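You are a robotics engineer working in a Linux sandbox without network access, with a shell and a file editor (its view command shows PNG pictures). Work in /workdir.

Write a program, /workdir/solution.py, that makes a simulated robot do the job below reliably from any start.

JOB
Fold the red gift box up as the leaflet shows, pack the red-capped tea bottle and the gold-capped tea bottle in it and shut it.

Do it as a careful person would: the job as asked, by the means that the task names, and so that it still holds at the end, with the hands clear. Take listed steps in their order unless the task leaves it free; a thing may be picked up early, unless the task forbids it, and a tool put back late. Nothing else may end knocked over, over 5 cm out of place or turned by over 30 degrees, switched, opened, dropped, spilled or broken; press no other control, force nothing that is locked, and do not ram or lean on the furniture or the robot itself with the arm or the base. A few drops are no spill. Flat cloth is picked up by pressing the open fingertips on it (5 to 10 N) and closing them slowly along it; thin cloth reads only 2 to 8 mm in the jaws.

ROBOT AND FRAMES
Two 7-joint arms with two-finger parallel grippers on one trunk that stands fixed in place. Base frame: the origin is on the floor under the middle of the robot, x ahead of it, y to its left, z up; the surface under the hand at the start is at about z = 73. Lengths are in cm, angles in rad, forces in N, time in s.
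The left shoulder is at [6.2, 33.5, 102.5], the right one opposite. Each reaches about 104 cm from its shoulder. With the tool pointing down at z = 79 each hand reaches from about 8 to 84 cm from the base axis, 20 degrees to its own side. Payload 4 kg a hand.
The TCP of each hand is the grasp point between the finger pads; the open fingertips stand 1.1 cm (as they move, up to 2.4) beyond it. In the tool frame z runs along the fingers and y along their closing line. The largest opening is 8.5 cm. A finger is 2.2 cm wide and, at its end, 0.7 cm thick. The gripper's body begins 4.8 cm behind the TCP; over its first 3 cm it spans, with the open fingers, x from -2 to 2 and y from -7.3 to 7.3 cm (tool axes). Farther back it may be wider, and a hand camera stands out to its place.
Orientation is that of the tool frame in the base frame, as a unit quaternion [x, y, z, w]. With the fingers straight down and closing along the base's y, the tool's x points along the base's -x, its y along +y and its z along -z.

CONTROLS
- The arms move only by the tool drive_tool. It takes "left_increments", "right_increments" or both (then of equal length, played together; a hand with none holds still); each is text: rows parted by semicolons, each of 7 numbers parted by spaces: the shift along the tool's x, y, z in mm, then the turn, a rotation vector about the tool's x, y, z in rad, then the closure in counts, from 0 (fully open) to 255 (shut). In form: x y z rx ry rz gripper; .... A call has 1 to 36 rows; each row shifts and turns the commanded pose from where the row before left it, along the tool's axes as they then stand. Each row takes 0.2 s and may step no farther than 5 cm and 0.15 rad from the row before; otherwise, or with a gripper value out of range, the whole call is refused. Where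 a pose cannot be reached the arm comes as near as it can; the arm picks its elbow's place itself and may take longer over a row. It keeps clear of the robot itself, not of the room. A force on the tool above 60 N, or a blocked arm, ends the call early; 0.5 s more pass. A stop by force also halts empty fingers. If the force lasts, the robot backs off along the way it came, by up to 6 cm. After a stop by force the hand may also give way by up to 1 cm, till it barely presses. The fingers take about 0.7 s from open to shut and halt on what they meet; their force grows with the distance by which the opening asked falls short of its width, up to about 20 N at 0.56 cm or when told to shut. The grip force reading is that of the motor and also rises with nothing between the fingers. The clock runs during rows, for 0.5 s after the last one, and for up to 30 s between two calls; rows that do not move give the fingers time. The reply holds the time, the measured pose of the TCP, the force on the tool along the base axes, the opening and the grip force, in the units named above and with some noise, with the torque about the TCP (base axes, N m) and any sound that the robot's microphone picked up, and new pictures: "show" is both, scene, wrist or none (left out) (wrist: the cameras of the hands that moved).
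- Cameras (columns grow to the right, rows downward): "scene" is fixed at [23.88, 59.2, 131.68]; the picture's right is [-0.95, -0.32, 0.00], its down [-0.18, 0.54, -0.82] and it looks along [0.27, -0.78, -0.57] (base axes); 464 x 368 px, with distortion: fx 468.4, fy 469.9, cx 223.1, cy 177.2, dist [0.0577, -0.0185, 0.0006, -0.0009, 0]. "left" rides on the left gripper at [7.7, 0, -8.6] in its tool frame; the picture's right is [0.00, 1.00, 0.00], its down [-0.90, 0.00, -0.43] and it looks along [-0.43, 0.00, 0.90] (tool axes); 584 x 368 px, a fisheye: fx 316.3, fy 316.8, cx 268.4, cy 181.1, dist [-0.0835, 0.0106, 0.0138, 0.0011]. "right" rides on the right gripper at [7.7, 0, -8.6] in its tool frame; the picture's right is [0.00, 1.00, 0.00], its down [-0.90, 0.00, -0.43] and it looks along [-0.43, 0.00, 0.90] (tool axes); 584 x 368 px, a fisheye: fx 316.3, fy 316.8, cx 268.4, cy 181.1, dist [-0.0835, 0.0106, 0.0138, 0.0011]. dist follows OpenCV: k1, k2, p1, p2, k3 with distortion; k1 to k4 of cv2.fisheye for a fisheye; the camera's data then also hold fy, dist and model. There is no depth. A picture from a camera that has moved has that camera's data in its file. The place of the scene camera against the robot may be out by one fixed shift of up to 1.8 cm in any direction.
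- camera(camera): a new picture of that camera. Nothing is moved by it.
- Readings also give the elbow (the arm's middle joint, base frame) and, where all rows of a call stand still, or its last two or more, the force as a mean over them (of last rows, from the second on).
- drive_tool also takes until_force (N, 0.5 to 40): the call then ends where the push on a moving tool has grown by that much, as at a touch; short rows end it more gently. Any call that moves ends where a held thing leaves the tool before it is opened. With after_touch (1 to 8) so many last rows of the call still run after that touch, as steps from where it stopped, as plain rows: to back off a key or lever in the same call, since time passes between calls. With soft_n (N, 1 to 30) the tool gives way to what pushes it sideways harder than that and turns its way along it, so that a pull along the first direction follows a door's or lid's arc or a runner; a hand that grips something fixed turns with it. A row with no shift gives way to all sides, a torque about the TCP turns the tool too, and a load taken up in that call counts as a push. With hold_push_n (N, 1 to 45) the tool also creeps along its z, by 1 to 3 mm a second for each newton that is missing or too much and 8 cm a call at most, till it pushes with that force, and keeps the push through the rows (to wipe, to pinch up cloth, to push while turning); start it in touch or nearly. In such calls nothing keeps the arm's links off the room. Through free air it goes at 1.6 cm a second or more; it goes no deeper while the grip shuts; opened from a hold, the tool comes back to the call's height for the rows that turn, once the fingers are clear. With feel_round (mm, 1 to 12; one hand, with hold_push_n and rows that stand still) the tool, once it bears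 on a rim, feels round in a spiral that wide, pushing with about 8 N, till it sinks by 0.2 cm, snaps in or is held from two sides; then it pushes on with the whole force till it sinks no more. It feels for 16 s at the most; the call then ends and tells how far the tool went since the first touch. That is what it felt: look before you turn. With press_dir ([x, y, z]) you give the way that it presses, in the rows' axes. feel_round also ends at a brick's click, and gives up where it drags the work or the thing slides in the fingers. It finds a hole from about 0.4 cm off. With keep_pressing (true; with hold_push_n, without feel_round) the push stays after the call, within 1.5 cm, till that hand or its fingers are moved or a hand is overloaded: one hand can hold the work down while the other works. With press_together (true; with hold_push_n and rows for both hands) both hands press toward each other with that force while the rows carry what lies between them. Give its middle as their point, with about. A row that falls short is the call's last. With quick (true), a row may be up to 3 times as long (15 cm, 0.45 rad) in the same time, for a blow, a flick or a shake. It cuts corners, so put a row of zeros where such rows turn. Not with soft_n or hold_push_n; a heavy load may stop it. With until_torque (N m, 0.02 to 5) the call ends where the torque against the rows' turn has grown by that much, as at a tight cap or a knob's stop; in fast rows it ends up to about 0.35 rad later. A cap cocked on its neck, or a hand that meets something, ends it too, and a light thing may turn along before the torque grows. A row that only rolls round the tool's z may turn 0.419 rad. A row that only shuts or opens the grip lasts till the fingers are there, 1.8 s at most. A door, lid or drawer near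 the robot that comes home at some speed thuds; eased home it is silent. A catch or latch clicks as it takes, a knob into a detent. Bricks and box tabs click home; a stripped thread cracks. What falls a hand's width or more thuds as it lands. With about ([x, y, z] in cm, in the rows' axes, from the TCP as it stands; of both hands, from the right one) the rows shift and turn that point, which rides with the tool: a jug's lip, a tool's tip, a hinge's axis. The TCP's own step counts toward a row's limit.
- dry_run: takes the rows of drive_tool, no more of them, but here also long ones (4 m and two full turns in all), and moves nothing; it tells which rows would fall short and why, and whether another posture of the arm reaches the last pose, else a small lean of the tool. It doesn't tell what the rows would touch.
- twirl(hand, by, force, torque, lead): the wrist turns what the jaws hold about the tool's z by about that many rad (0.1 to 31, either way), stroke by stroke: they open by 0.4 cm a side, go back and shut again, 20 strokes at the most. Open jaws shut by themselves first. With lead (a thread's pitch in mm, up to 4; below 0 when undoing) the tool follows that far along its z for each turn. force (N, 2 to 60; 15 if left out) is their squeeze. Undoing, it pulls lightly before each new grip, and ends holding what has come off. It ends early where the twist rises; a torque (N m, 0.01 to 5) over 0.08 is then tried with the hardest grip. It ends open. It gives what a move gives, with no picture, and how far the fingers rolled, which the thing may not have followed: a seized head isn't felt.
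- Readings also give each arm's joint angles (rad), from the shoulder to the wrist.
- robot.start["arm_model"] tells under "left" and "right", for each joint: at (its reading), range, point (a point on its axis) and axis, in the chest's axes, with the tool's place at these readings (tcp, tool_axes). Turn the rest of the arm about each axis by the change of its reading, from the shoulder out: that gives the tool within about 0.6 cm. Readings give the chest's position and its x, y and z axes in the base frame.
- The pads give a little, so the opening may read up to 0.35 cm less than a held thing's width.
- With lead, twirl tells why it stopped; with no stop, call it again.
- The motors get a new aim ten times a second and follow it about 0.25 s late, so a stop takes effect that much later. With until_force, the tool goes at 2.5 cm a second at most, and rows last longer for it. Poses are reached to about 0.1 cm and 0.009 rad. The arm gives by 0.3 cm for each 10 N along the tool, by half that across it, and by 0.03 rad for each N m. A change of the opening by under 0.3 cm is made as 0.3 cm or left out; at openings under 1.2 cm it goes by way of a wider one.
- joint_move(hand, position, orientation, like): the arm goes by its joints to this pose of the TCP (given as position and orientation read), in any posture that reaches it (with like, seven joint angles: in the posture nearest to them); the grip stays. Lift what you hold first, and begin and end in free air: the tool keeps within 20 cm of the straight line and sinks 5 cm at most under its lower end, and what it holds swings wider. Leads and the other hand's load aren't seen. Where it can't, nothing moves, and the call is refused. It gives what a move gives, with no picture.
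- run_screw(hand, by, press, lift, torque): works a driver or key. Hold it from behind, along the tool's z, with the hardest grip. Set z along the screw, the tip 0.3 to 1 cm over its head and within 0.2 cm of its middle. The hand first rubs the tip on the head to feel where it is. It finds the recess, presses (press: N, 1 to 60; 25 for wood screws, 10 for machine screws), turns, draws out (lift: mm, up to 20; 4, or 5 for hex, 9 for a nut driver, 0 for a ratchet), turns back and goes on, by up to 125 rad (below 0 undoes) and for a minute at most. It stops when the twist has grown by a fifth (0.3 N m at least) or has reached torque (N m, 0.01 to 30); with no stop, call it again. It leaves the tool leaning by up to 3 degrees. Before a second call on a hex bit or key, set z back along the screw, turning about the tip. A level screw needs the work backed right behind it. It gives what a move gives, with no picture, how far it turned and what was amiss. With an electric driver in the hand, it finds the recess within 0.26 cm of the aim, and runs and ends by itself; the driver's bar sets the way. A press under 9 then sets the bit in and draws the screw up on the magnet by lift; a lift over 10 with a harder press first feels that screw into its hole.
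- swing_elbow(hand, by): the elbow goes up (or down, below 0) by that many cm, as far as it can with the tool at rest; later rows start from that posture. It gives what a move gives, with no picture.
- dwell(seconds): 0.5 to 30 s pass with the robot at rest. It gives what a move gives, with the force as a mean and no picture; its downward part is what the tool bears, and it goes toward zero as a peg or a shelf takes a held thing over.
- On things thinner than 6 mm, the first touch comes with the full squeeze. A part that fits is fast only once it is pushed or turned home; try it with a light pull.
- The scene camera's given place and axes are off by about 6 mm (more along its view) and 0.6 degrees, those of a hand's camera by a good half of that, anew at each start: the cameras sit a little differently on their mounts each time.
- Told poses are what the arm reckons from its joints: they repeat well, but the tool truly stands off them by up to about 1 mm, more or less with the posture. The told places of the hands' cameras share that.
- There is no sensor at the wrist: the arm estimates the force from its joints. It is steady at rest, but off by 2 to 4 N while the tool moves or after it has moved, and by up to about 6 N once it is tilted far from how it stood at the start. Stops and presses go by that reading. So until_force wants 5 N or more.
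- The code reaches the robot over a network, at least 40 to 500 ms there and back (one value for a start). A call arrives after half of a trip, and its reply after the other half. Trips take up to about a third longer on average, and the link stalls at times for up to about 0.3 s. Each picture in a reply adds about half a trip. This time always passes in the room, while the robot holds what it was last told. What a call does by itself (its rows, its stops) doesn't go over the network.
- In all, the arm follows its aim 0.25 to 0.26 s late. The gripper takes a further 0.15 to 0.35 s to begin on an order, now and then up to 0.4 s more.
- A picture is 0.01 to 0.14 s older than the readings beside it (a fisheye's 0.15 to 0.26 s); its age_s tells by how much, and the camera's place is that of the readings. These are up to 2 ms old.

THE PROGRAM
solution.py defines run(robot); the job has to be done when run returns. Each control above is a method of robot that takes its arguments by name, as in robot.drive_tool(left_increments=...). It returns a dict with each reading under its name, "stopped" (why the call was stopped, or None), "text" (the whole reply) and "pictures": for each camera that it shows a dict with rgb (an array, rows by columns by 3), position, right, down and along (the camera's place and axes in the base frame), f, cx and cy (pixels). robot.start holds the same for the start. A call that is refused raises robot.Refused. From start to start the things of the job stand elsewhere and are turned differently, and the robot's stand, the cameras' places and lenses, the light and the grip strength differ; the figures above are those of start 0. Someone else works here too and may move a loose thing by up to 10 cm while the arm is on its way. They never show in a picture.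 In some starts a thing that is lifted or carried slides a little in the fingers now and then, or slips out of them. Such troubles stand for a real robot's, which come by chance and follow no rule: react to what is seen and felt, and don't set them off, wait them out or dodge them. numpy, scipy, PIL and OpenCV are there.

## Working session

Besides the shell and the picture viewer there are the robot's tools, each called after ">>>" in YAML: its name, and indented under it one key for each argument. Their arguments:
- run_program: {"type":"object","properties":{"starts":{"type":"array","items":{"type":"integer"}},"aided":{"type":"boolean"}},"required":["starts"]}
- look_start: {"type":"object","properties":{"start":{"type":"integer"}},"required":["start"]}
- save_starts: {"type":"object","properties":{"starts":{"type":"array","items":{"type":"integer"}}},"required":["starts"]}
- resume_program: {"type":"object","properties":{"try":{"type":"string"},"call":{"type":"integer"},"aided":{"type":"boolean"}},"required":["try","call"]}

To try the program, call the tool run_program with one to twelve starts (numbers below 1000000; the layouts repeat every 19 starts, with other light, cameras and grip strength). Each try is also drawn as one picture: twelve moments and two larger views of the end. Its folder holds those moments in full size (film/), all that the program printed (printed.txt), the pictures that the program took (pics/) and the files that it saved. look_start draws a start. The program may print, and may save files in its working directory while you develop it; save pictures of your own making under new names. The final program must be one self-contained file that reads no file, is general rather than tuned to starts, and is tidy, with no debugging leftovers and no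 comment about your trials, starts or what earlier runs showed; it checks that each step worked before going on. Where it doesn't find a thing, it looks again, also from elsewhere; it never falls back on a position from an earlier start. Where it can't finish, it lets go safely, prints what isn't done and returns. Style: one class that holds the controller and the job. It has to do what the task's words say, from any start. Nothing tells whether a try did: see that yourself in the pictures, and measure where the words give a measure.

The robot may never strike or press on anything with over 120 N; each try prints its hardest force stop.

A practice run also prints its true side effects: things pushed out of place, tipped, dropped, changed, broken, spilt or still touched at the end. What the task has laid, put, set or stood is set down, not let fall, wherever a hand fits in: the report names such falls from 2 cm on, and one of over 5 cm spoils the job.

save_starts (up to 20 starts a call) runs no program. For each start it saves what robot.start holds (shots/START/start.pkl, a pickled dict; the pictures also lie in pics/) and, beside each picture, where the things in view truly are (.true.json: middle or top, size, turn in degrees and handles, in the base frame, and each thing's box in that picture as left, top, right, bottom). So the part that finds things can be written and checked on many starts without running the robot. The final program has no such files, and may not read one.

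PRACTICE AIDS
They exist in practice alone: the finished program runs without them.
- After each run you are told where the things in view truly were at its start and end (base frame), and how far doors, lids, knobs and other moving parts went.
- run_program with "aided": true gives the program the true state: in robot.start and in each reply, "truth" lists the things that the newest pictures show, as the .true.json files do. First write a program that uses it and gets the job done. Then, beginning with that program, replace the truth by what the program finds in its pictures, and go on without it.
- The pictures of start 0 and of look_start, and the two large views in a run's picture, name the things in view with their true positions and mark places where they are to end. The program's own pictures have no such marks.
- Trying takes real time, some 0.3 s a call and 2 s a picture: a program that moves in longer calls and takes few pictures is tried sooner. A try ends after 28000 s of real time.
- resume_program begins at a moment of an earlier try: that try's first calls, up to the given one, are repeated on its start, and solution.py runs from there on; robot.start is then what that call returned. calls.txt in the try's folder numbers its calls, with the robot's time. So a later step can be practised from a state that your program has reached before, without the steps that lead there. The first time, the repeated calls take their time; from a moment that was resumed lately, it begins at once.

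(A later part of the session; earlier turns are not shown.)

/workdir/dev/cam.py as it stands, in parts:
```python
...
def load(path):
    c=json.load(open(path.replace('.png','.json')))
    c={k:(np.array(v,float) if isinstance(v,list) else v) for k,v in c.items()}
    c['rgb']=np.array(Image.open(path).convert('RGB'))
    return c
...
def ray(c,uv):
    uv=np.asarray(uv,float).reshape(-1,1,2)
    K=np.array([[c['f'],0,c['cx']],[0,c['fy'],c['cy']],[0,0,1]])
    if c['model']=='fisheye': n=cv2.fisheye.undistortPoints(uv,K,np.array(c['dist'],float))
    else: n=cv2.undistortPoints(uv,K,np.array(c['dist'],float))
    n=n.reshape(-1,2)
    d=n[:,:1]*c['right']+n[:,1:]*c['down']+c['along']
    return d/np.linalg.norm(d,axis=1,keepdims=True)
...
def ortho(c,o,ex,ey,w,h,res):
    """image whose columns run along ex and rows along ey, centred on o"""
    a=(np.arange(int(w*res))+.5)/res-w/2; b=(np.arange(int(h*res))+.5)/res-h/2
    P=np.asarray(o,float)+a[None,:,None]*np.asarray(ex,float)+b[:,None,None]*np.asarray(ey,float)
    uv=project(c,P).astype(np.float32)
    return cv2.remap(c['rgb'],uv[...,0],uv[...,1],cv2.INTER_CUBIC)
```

View /workdir/pics/m1.png

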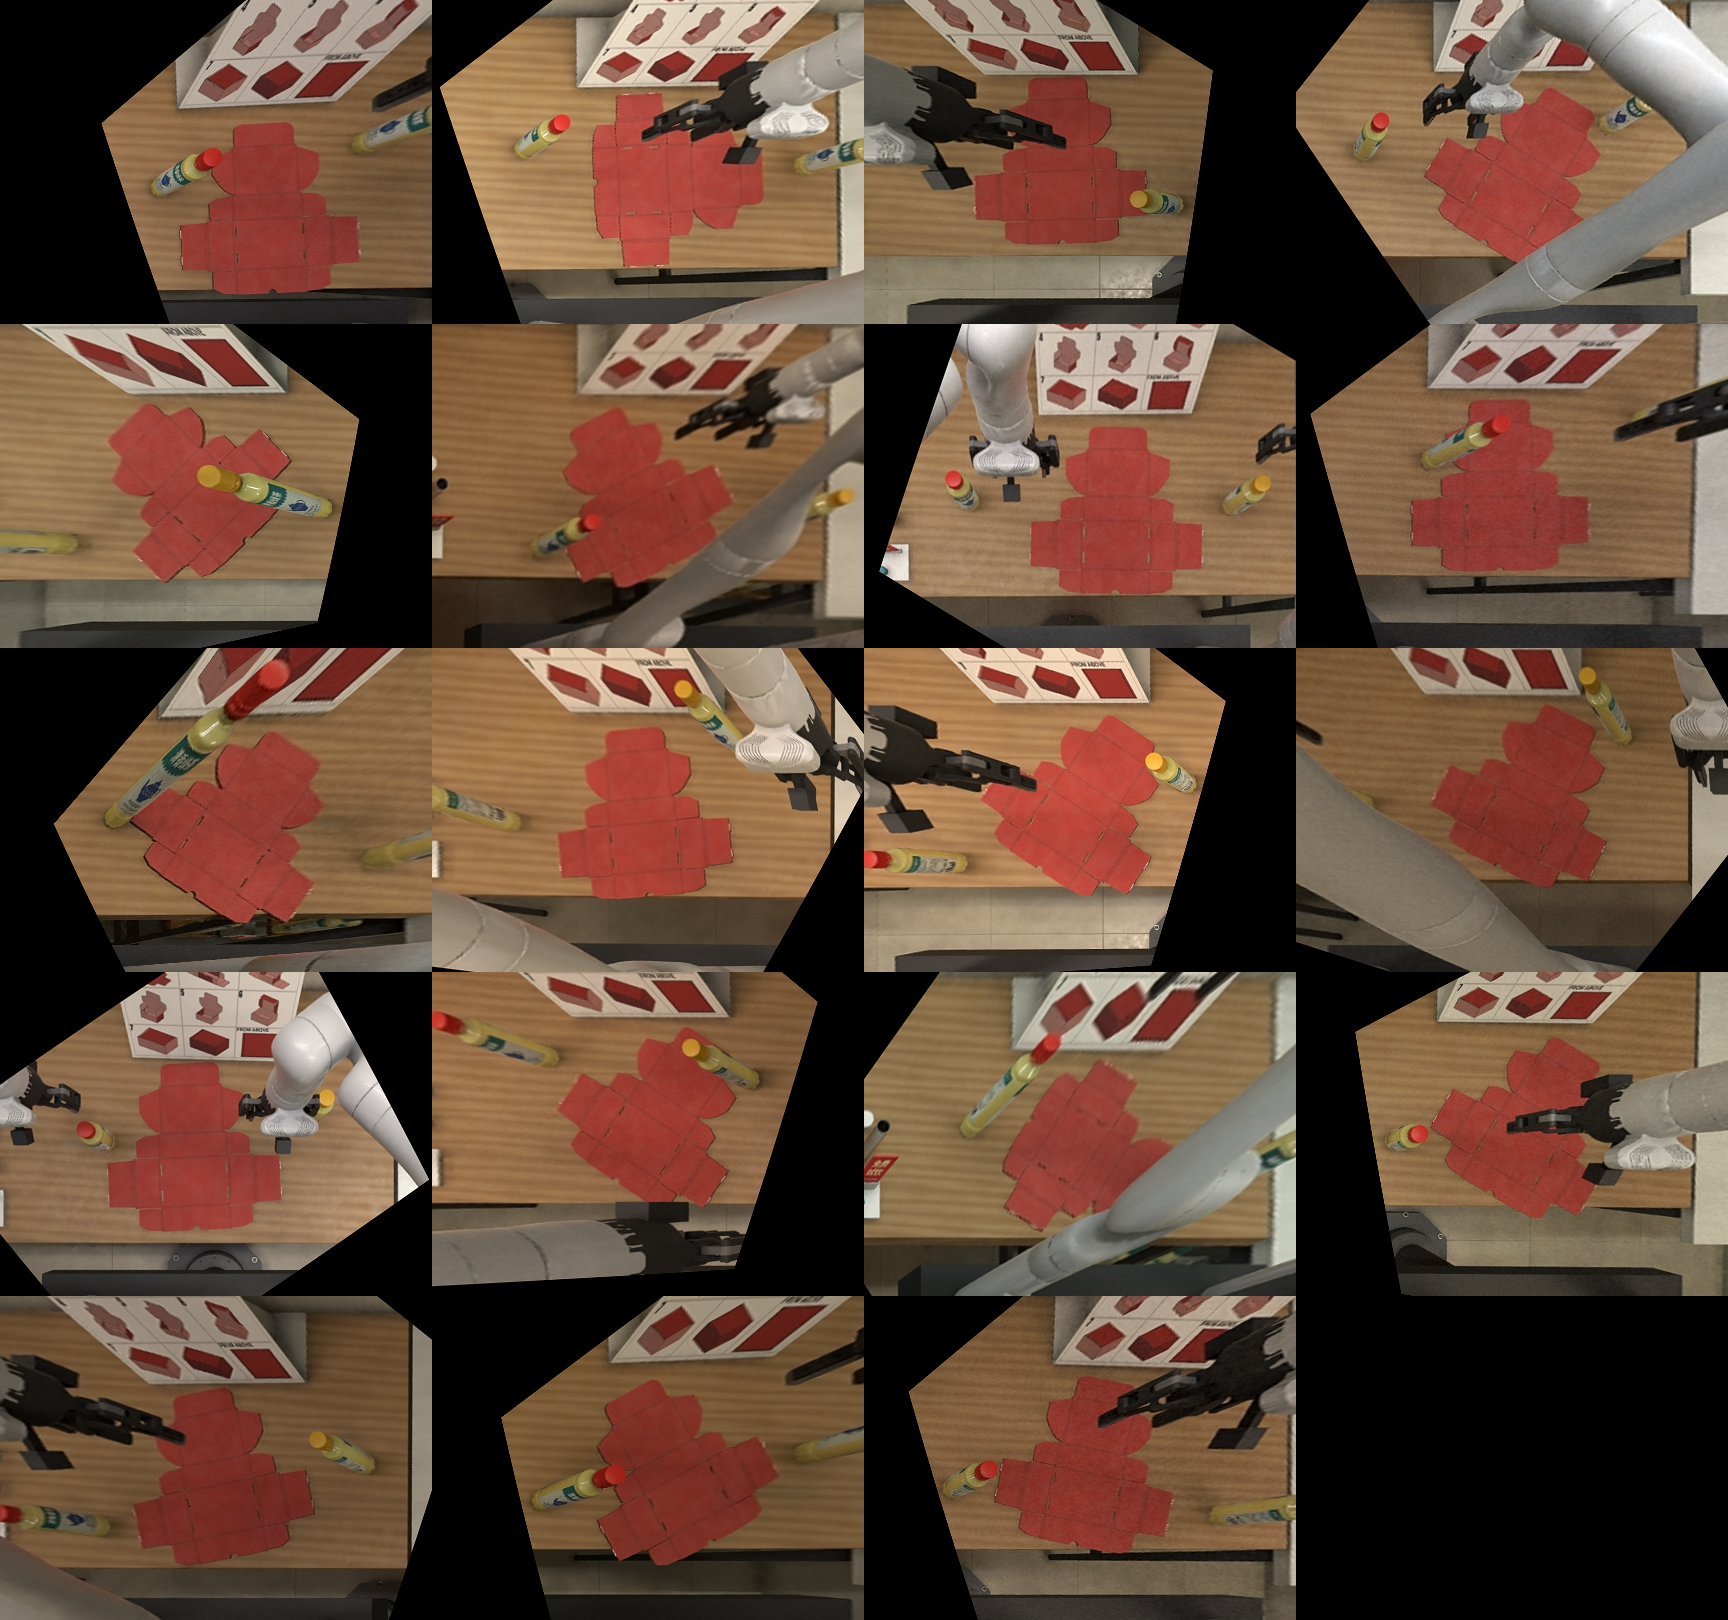

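```bash
cd /workdir; cat > dev/lib0.py <<'E'
import numpy as np, cv2, time
from scipy.spatial.transform import Rotation as Rot
def unit(v): v=np.asarray(v,float); return v/np.linalg.norm(v)
def frame(z,y):
    z=unit(z); y=np.asarray(y,float); y=unit(y-z*(y@z)); return np.column_stack([np.cross(y,z),y,z])
class Base:
    def __init__(s,robot):
        s.r=robot; s.last=robot.start; s.grip={'left':0,'right':0}
        s.cmd={h:s.pose(h) for h in ('left','right')}
    def pose(s,h):
        return np.array(s.last[h+'_position'],float),Rot.from_quat(s.last[h+'_orientation']).as_matrix()
    def rows(s,h,p,R,n,g=None,start=None):
        p0,R0=start or s.pose(h); out=[]; rv=Rot.from_matrix(R0.T@R).as_rotvec()/n; d=(np.asarray(p)-p0)/n
        g=s.grip[h] if g is None else g
        for i in range(n):
            out.append(list(R0.T@d*10)+list(rv)+[g]); R0=R0@Rot.from_rotvec(rv).as_matrix()
        return out
    def go(s,h,p,R=None,g=None,step=4,turn=.13,**kw):
        p0,R0=s.pose(h); R=R0 if R is None else R
        n=int(max(1,np.ceil(np.linalg.norm(np.asarray(p)-p0)/step),np.ceil(Rot.from_matrix(R0.T@R).magnitude()/turn)))
        rows=s.rows(h,p,R,n,g)
        if g is not None: s.grip[h]=g
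        for i in range(0,n,36):
            s.last=s.r.drive_tool(**{h+'_increments':s.txt(rows[i:i+36])},**kw)
            if s.last['stopped']: print('STOP',s.last['stopped']); break
        return s.last
    def txt(s,rows): return '; '.join(' '.join('%.4f'%v for v in r[:6])+' %d'%r[6] for r in rows)
E
cat dev/lib0.py > solution.py; cat >> solution.py <<'E'
def run(robot):
    b=Base(robot)
    print([a for a in dir(robot) if not a.startswith('_')])
    # leaflet, right hand
    b.go('left',[40,30,105],frame([0,0,-1],[0,1,0]))
    R=frame([0.35,0,-1],[0,1,0])
    for p in ([56,-10,106],[64,-20,110],[64,-10,110],[64,0,110],[60,0,98],[60,-10,98],[60,-20,98]):
        r=b.go('right',p,R,show='wrist'); print(r['text'])
    R=frame([-0.43,0,-.9],[0,1,0])
    for p in ([36,-12,105],[26,-12,90],[26,2,86],[40,2,86],[52,-2,86],[52,-12,90],[52,-22,86],[40,-24,86],[26,-26,86],[20,-20,86]):
        r=b.go('right',p,R,show='wrist'); print(r['text'])
E
```

```text
(no output)
```

>>> run_program:
  starts: [0]
  aided: true

```text
start 0: the program ran to its end; ended at 32 s after 18 calls; force stops 0; side effects: none; picture: runs/002_start0/film.png
truly, at the start (base frame, cm): red gift box middle [31.9, -11.8, 73.1], turned -88.0 degrees; red-capped tea bottle middle [47.5, 17.4, 80.3], turned -165.0 degrees; red gift box inside top [32.3, -11.8, 73.3], turned -88.0 degrees; gold-capped tea bottle middle [58.3, -36.6, 80.3], turned 162.0 degrees; gold bottle cap middle [58.3, -36.6, 87.2], turned 162.0 degrees; red bottle cap middle [47.5, 17.4, 87.2], turned -165.0 degrees; red gift box left back ear middle [41.4, 0.9, 73.1], turned to 0.0 degrees (shut 90.0, open 0.0); red gift box right lid wing middle [52.4, -22.1, 73.1], turned to 0.0 degrees (shut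 90.0, open 0.0); red gift box right back ear middle [42.3, -23.8, 73.1], turned to 0.0 degrees (shut 90.0, open 0.0); red gift box left lid wing middle [51.6, -0.1, 73.1], turned to 0.0 degrees (shut 90.0, open 0.0); red gift box right inner wall middle [32.7, -32.1, 73.1], turned to 0.0 degrees (shut 90.0, open 0.0); red gift box left inner wall middle [31.1, 8.5, 73.1], turned to 0.0 degrees (shut 90.0, open 0.0); red gift box left wall top middle [31.3, 4.9, 73.1], turned to 0.0 degrees (shut 90.0, open 0.0); red gift box left outer wall middle [31.4, 1.2, 73.1], turned to 0.0 degrees (shut 90.0, open 0.0); red gift box right wall top middle [32.5, -28.5, 73.1], turned to 0.0 degrees (shut 90.0, open 0.0); red gift box right outer wall middle [32.4, -24.8, 73.1], turned to 0.0 degrees (shut 90.0, open 0.0)
truly, at the end (base frame, cm): red gift box middle [31.9, -11.8, 73.1], turned -88.0 degrees; red-capped tea bottle middle [47.5, 17.4, 80.3], turned -165.0 degrees; red gift box inside top [32.3, -11.8, 73.3], turned -88.0 degrees; gold-capped tea bottle middle [58.3, -36.6, 80.3], turned 162.0 degrees; red gift box right front ear middle [22.4, -24.5, 73.1], turned to -0.0 degrees (shut 90.0, open 0.0); red gift box front wall middle [21.9, -12.2, 73.1], turned to 0.0 degrees (shut 90.0, open 0.0); red gift box right outer wall middle [32.4, -24.8, 73.1], turned to 0.0 degrees (shut 90.0, open 0.0); red gift box right wall top middle [32.5, -28.5, 73.1], turned to 0.0 degrees (shut 90.0, open 0.0); red gift box right inner wall middle [32.7, -32.1, 73.1], turned to 0.0 degrees (shut 90.0, open 0.0); red bottle cap middle [47.5, 17.4, 87.2], turned -165.0 degrees; red gift box left front ear middle [21.5, 0.1, 73.1], turned to -0.0 degrees (shut 90.0, open 0.0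); red gift box right back ear middle [42.3, -23.8, 73.1], turned to 0.0 degrees (shut 90.0, open 0.0); red gift box back wall middle [42.0, -11.4, 73.1], turned to -0.0 degrees (shut 90.0, open 0.0); red gift box left outer wall middle [31.4, 1.2, 73.1], turned to 0.0 degrees (shut 90.0, open 0.0); red gift box left wall top middle [31.3, 4.9, 73.1], turned to 0.0 degrees (shut 90.0, open 0.0); red gift box left back ear middle [41.4, 0.9, 73.1], turned to 0.0 degrees (shut 90.0, open 0.0)
truly, parts that move: red gift box left back ear turns from 90 (shut) to 0 (open) degrees: 0 at the start, 0 to 0 on the way, 0 at the end; red gift box right lid wing turns from 90 (shut) to 0 (open) degrees: 0 at the start, 0 to 0 on the way, 0 at the end; red gift box right back ear turns from 90 (shut) to 0 (open) degrees: 0 at the start, 0 to 0 on the way, 0 at the end; red gift box left lid wing turns from 90 (shut) to 0 (open) degrees: 0 at the start, 0 to 0 on the way, 0 at the end; red gift box right inner wall turns from 90 (shut) to 0 (open) degrees: 0 at the start, 0 to 0 on the way, 0 at the end; red gift box left inner wall turns from 90 (shut) to 0 (open) degrees: 0 at the start, 0 to 0 on the way, 0 at the end; red gift box left wall top turns from 90 (shut) to 0 (open) degrees: 0 at the start, 0 to 0 on the way, 0 at the end; red gift box left outer wall turns from 90 (shut) to 0 (open) degrees: 0 at the start, 0 to 0 on the way, 0 at the end
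sition: [0.0, -0.01, 102.47]
chest axes: [[1.0, 0.0, -0.0001], [0.0, 1.0, 0.0], [0.0001, 0.0, 1.0]]
clock: 28.5
left_position: [39.98, 30.01, 105.0]
left_orientation: [-0.001, 1.0, -0.001, 0.0]
left_contact_force: [1.0, 0.6, 0.2]
left_wrist_torque: [-0.28, 0.29, -0.05]
left_opening: 8.52
left_finger_force: 0.1
left_joint angles: [-0.096, 0.099, -0.197, 1.745, 0.019, 1.3, 3.035]
left_elbow: [10.0, 33.91, 144.39]
right_position: [40.09, -24.02, 85.89]
right_orientation: [0.003, 0.976, -0.003, -0.22]
right_contact_force: [1.2, 0.3, 1.8]
right_wrist_torque: [-0.01, -0.05, 0.19]
right_opening: 8.52
right_finger_force: 0.0
right_joint angles: [0.894, 1.052, 1.342, 1.716, -0.791, 1.646, -2.484]
right_elbow: [29.91, -4.9, 122.8]
right joints allow a turn about the tool's z of: [0.873, -6.283]
chest position: [0.0, -0.01, 102.47]
chest axes: [[1.0, 0.0, 0.0], [0.0, 1.0, 0.0], [0.0, 0.0, 1.0]]
clock: 30.1
left_position: [39.99, 30.01, 104.99]
left_orientation: [-0.001, 1.0, -0.001, -0.001]
left_contact_force: [0.6, 0.7, -0.3]
left_wrist_torque: [-0.24, 0.23, 0.01]
left_opening: 8.52
left_finger_force: 0.1
left_joint angles: [-0.096, 0.099, -0.197, 1.744, 0.017, 1.3, 3.035]
left_elbow: [10.0, 33.91, 144.39]
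right_position: [25.92, -26.02, 85.98]
right_orientation: [-0.001, 0.976, 0.001, -0.216]
right_contact_force: [3.2, 0.2, 1.9]
right_wrist_torque: [-0.01, 0.23, -0.02]
right_opening: 8.52
right_finger_force: 0.0
right_joint angles: [1.108, 0.916, 1.482, 2.199, -0.7, 1.421, -2.295]
right_elbow: [22.11, -3.3, 127.61]
right joints allow a turn about the tool's z of: [1.222, -6.283]
chest position: [0.0, -0.01, 102.47]
chest axes: [[1.0, 0.0, 0.0], [0.0, 1.0, 0.0], [0.0, 0.0, 1.0]]
clock: 31.5
left_position: [39.98, 30.01, 104.99]
left_orientation: [-0.001, 1.0, -0.001, -0.001]
left_contact_force: [0.6, 0.9, 0.0]
left_wrist_torque: [-0.29, 0.19, -0.01]
left_opening: 8.52
left_finger_force: 0.1
left_joint angles: [-0.096, 0.099, -0.197, 1.745, 0.019, 1.3, 3.033]
left_elbow: [10.0, 33.91, 144.39]
right_position: [20.04, -20.01, 86.02]
right_orientation: [-0.001, 0.975, -0.002, -0.223]
right_contact_force: [0.3, -1.8, 1.0]
right_wrist_torque: [0.22, -0.13, -0.1]
right_opening: 8.52
right_finger_force: 0.0
right_joint angles: [1.386, 0.908, 1.538, 2.299, -0.742, 1.459, -2.443]
right_elbow: [13.3, -0.2, 127.9]
right joints allow a turn about the tool's z of: [1.047, -6.283]
chest position: [0.0, -0.01, 102.47]
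chest axes: [[1.0, 0.0, 0.0], [0.0, 1.0, 0.0], [0.0, 0.0, 1.0]]
```

```bash
cd /workdir; ls runs/002_start0 runs/002_start0/*/; head -c 2500 runs/002_start0/printed.txt; cat runs/002_start0/calls.txt | cut -c1-200 | head; cat > dev/mont.py <<'E'
import sys
from PIL import Image, ImageDraw
out,cols,scale=sys.argv[1],int(sys.argv[2]),float(sys.argv[3])
fs=sys.argv[4:]
ims=[Image.open(f).convert('RGB') for f in fs]
ims=[i.resize((int(i.width*scale),int(i.height*scale)),Image.BICUBIC) for i in ims]
w=max(i.width for i in ims);h=max(i.height for i in ims)
W=Image.new('RGB',(w*cols,h*((len(ims)+cols-1)//cols)))
d=ImageDraw.Draw(W)
for k,i in enumerate(ims):
    W.paste(i,((k%cols)*w,(k//cols)*h)); d.text(((k%cols)*w+3,(k//cols)*h+2),fs[k].split('/')[-1],fill=(0,255,255))
W.save(out)
E
python3 dev/mont.py pics/m1.png 3 1 $(ls runs/002_start0/pics/*right.png | head -9)
```

```text
runs/002_start0:
calls.txt
film
film.png
pics
printed.txt
solution.py

runs/002_start0/film/:
00_0s.png
01_6s.png
02_6s.png
03_12s.png
04_12s.png
05_18s.png
06_18s.png
07_23s.png
08_23s.png
09_29s.png
10_29s.png
11_32s.png

runs/002_start0/pics/:
000_left.json
000_left.png
000_right.json
000_right.png
000_scene.json
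000_scene.png
002_right.json
002_right.png
003_right.json
003_right.png
005_right.json
005_right.png
006_right.json
006_right.png
007_right.json
007_right.png
008_right.json
008_right.png
010_right.json
010_right.png
011_right.json
011_right.png
012_right.json
012_right.png
014_right.json
014_right.png
015_right.json
015_right.png
016_right.json
016_right.png
018_right.json
018_right.png
019_right.json
019_right.png
020_right.json
020_right.png
022_right.json
022_right.png
023_right.json
023_right.png
['Refused', 'start']
clock: 4.2
left_position: [39.98, 30.0, 104.99]
left_orientation: [-0.001, 1.0, -0.001, -0.001]
left_contact_force: [0.5, 1.3, -0.1]
left_wrist_torque: [-0.34, 0.16, -0.05]
left_opening: 8.52
left_finger_force: 0.0
left_joint angles: [-0.094, 0.099, -0.197, 1.745, 0.019, 1.3, 3.033]
left_elbow: [9.99, 33.9, 144.42]
right_position: [56.02, -10.03, 106.04]
right_orientation: [0.001, 0.986, -0.002, 0.169]
right_contact_force: [-0.5, -2.5, 0.2]
right_wrist_torque: [0.25, -0.08, 0.17]
right_opening: 8.52
right_finger_force: 0.1
right_joint angles: [1.288, 0.66, 1.412, 1.436, -0.672, 1.243, -3.065]
right_elbow: [14.39, -8.11, 135.3]
right joints allow a turn about the tool's z of: [0.175, -6.283]
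chest position: [0.0, -0.01, 102.47]
chest axes: [[1.0, 0.0, 0.0], [0.0, 1.0, 0.0], [0.0, 0.0, 1.0]]
clock: 5.8
left_position: [39.98, 30.01, 105.0]
left_orientation: [-0.001, 1.0, -0.001, 0.0]
left_contact_force: [0.4, 1.3, 0.4]
left_wrist_torque: [-0.39, 0.11, 0.01]
left_opening: 8.52
left_finger_force: 0.0
left_joint angles: [-0.096, 0.098, -0.197, 1.745, 0.019, 1.3, 3.035]
left_elbow: [9.89, 33.9, 144.41]
right_position: [64.02, -19.97, 109.88]
right_orientation: [-0.002, 0.986, 0.001, 0.165]
right_contact_force: [-0.8, 0.3, -1.4]
right_wrist_torque: [-0.13, -0.16, 0.18]
right_opening: 8.52
right_finger_force: 0.1
right_joint angles: [0.895, 0.686, 1.346, 1.192, -0.764, 1.407, -2.873]
right_elbow: [23.69, -12.5, 134.71]
right joints allow a turn about the tool's z of: [0.349, -6.283]
chest position: [0.0, 0.0, 102.47]
chest axes: [[1.0, 0.0, 0.0], [0.0, 1.0, -0.0001], [0.0, 0.0001, 1.0]]
clock: 7.2
left_position: [39.98, 30.01, 104.99]
left_orientation: [-0.001, 1.0, -0.001, 0.0]
left_contact_force: [0.2, 0.7, 0.3]
left_wrist_torque: [-0.24, 0.04, 0.04]
left_opening: 8.52
left_finger_force: 0.0
left_joint angles: [-0.094, 0.099, -0.197, 1.745, 0.019, 1.3, 3.033]
left_elbow: [10.0, 33.93, 144.41]
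right_position: [64.04, -10.03, 110.1]
right_orientation: [0.003, 0.986, -0.001, 0.167]
right_contact_force: [1.3, -2.1, 0.9]
right_wrist_torque: [0.23, 0.19, 0.03]
right_opening: 8.52
right_finger_force: 0.0
right_joint angles: [0.998, 0.799, 1.426, 1.033, -0.853, 1.508, -3.067]
right_elbow: [23.49, -7.89, 131.42]
right joints allow a turn about the tool's z of: [0.0, -6.283]
chest position: [0.0, -0.01, 102.47]
chest axes: [[1.0, 0.0, 0.0], [0.0, 1.0, 0.0], [0.0, 0.0, 1.0]]
clock: 9.1
left_position: [39.98, 30.01, 105.0]
left_orientation: [-0.001, 1.0,1 1.9 s drive_tool
2 4.2 s drive_tool
3 5.8 s drive_tool
4 7.2 s drive_tool
5 9.1 s drive_tool
6 10.7 s drive_tool
7 12.2 s drive_tool
8 13.6 s drive_tool
9 15.7 s drive_tool
10 17.5 s drive_tool
```

View /workdir/pics/m1.png

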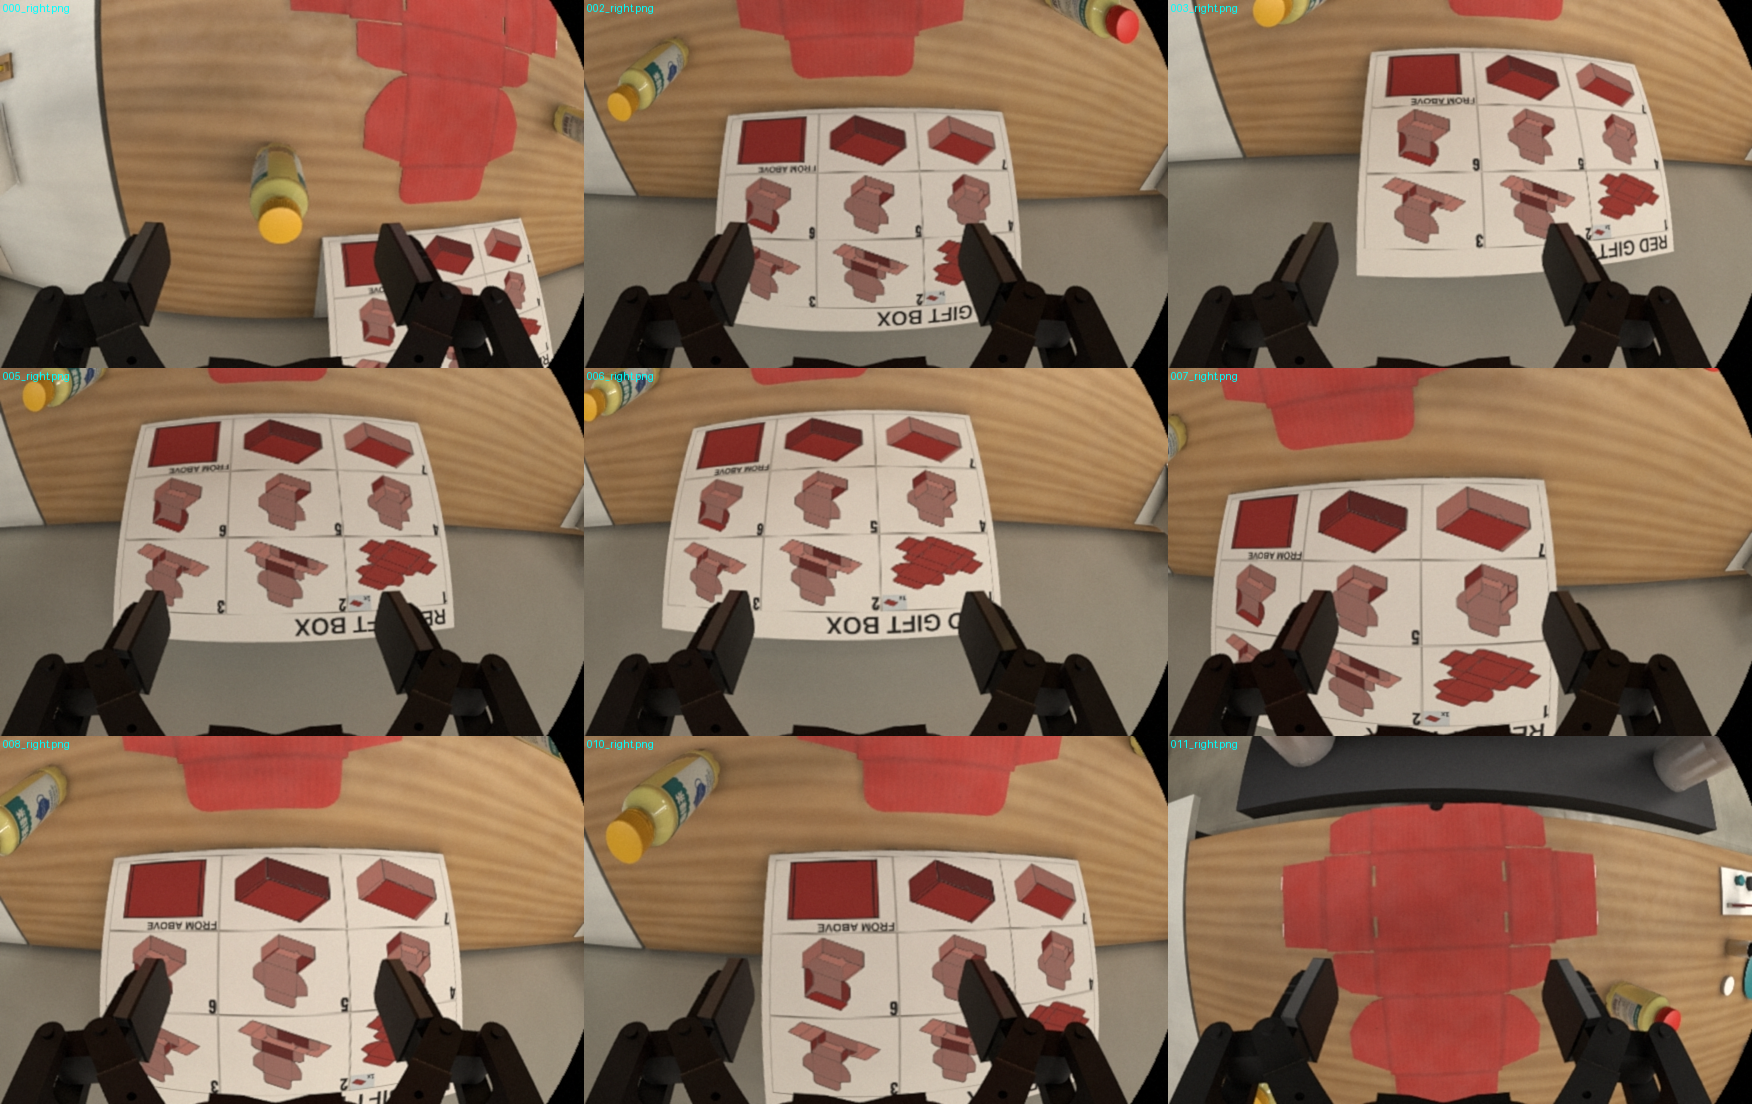

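View /workdir/runs/002_start0/film.png

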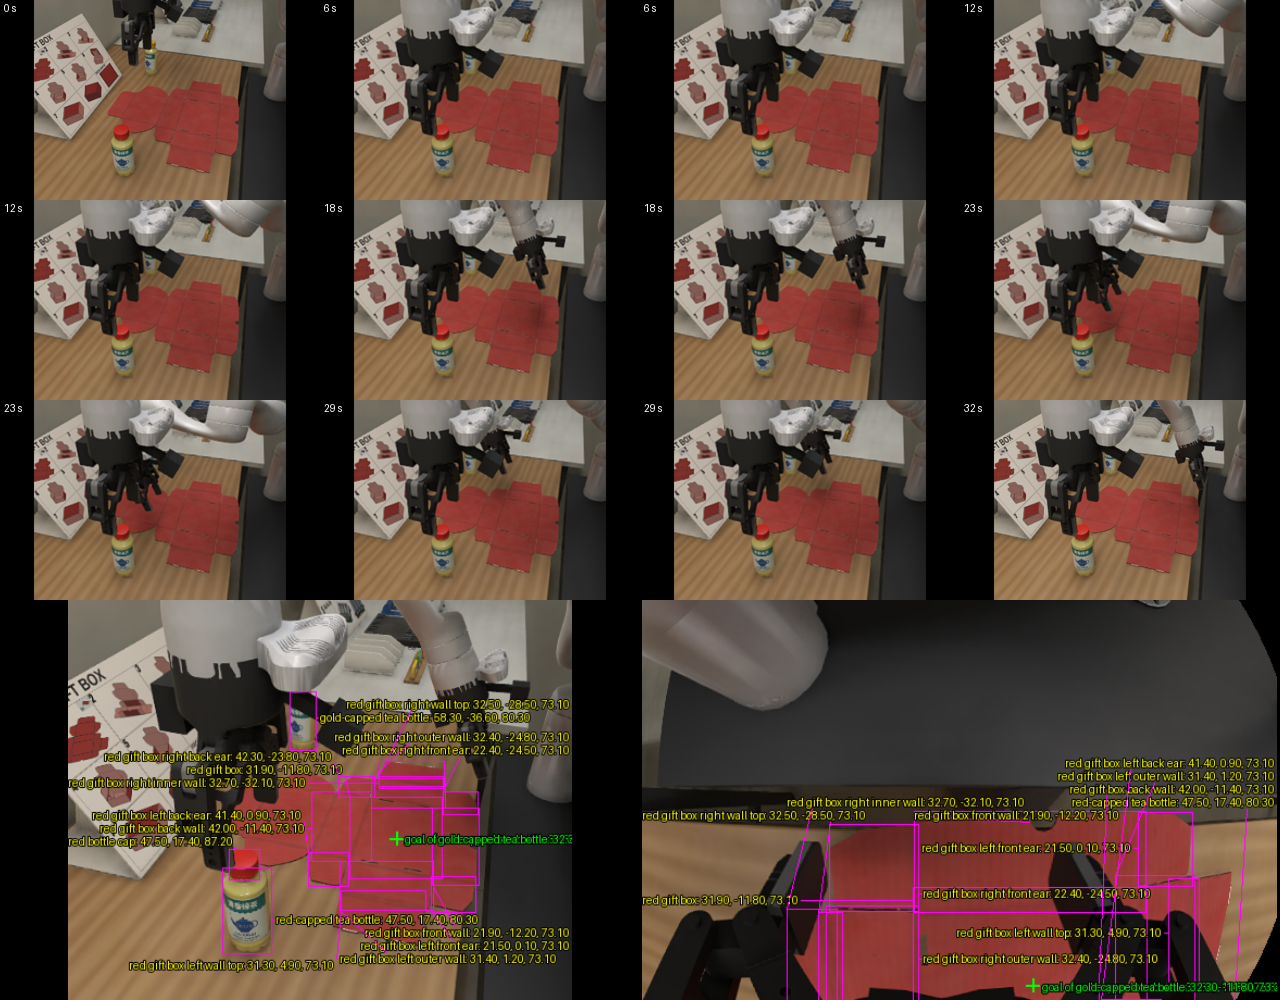

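```bash
cd /workdir; python3 - <<'E'
import sys; sys.path.insert(0,'dev')
from cam import *
d='runs/002_start0/pics/'
def tri(obs):
    A=np.zeros((3,3));b=np.zeros(3)
    for f,uv in obs:
        c=load(d+f+'_right.png'); r=ray(c,uv)[0]; M=np.eye(3)-np.outer(r,r); A+=M;b+=M@c['position']
    return np.linalg.solve(A,b)
a=tri([('003',(1371-1168,52)),('005',(142,424-368)),('006',(694-584,429-368))])
b=tri([('003',(1634-1168,65)),('005',(419,424-368)),('006',(969-584,415-368))])
c_=tri([('003',(1357-1168,275)),('006',(662-584,628-368))])
print(a,b,c_)
ex=(a-b)/np.linalg.norm(a-b); ey=(a-c_); ey-=ex*(ey@ex); H=np.linalg.norm(ey); ey/=H
o=(a+b)/2-ey*H/2
ims=[ortho(load(d+f+'_right.png'),o,ex,ey,44,38,22) for f in ['006','005','007','010']]
Image.fromarray(np.vstack([np.hstack(ims[:2]),np.hstack(ims[2:])])).save('pics/m1.png')
yaw=np.radians(-88)
u=np.array([np.cos(yaw),np.sin(yaw),0]); v=np.array([-np.sin(yaw),np.cos(yaw),0])
im=ortho(load(d+'011_right.png'),np.array([31.9,-11.8,73.3])+v*10,u,-v,54,52,25)
Image.fromarray(im).save('pics/m2.png')
E
```

```text
[ 69.81387444 -29.26508816  72.91208699] [68.58141983 12.74846451 73.68136428] [ 84.29930109 -28.60459224  99.41627131]
```

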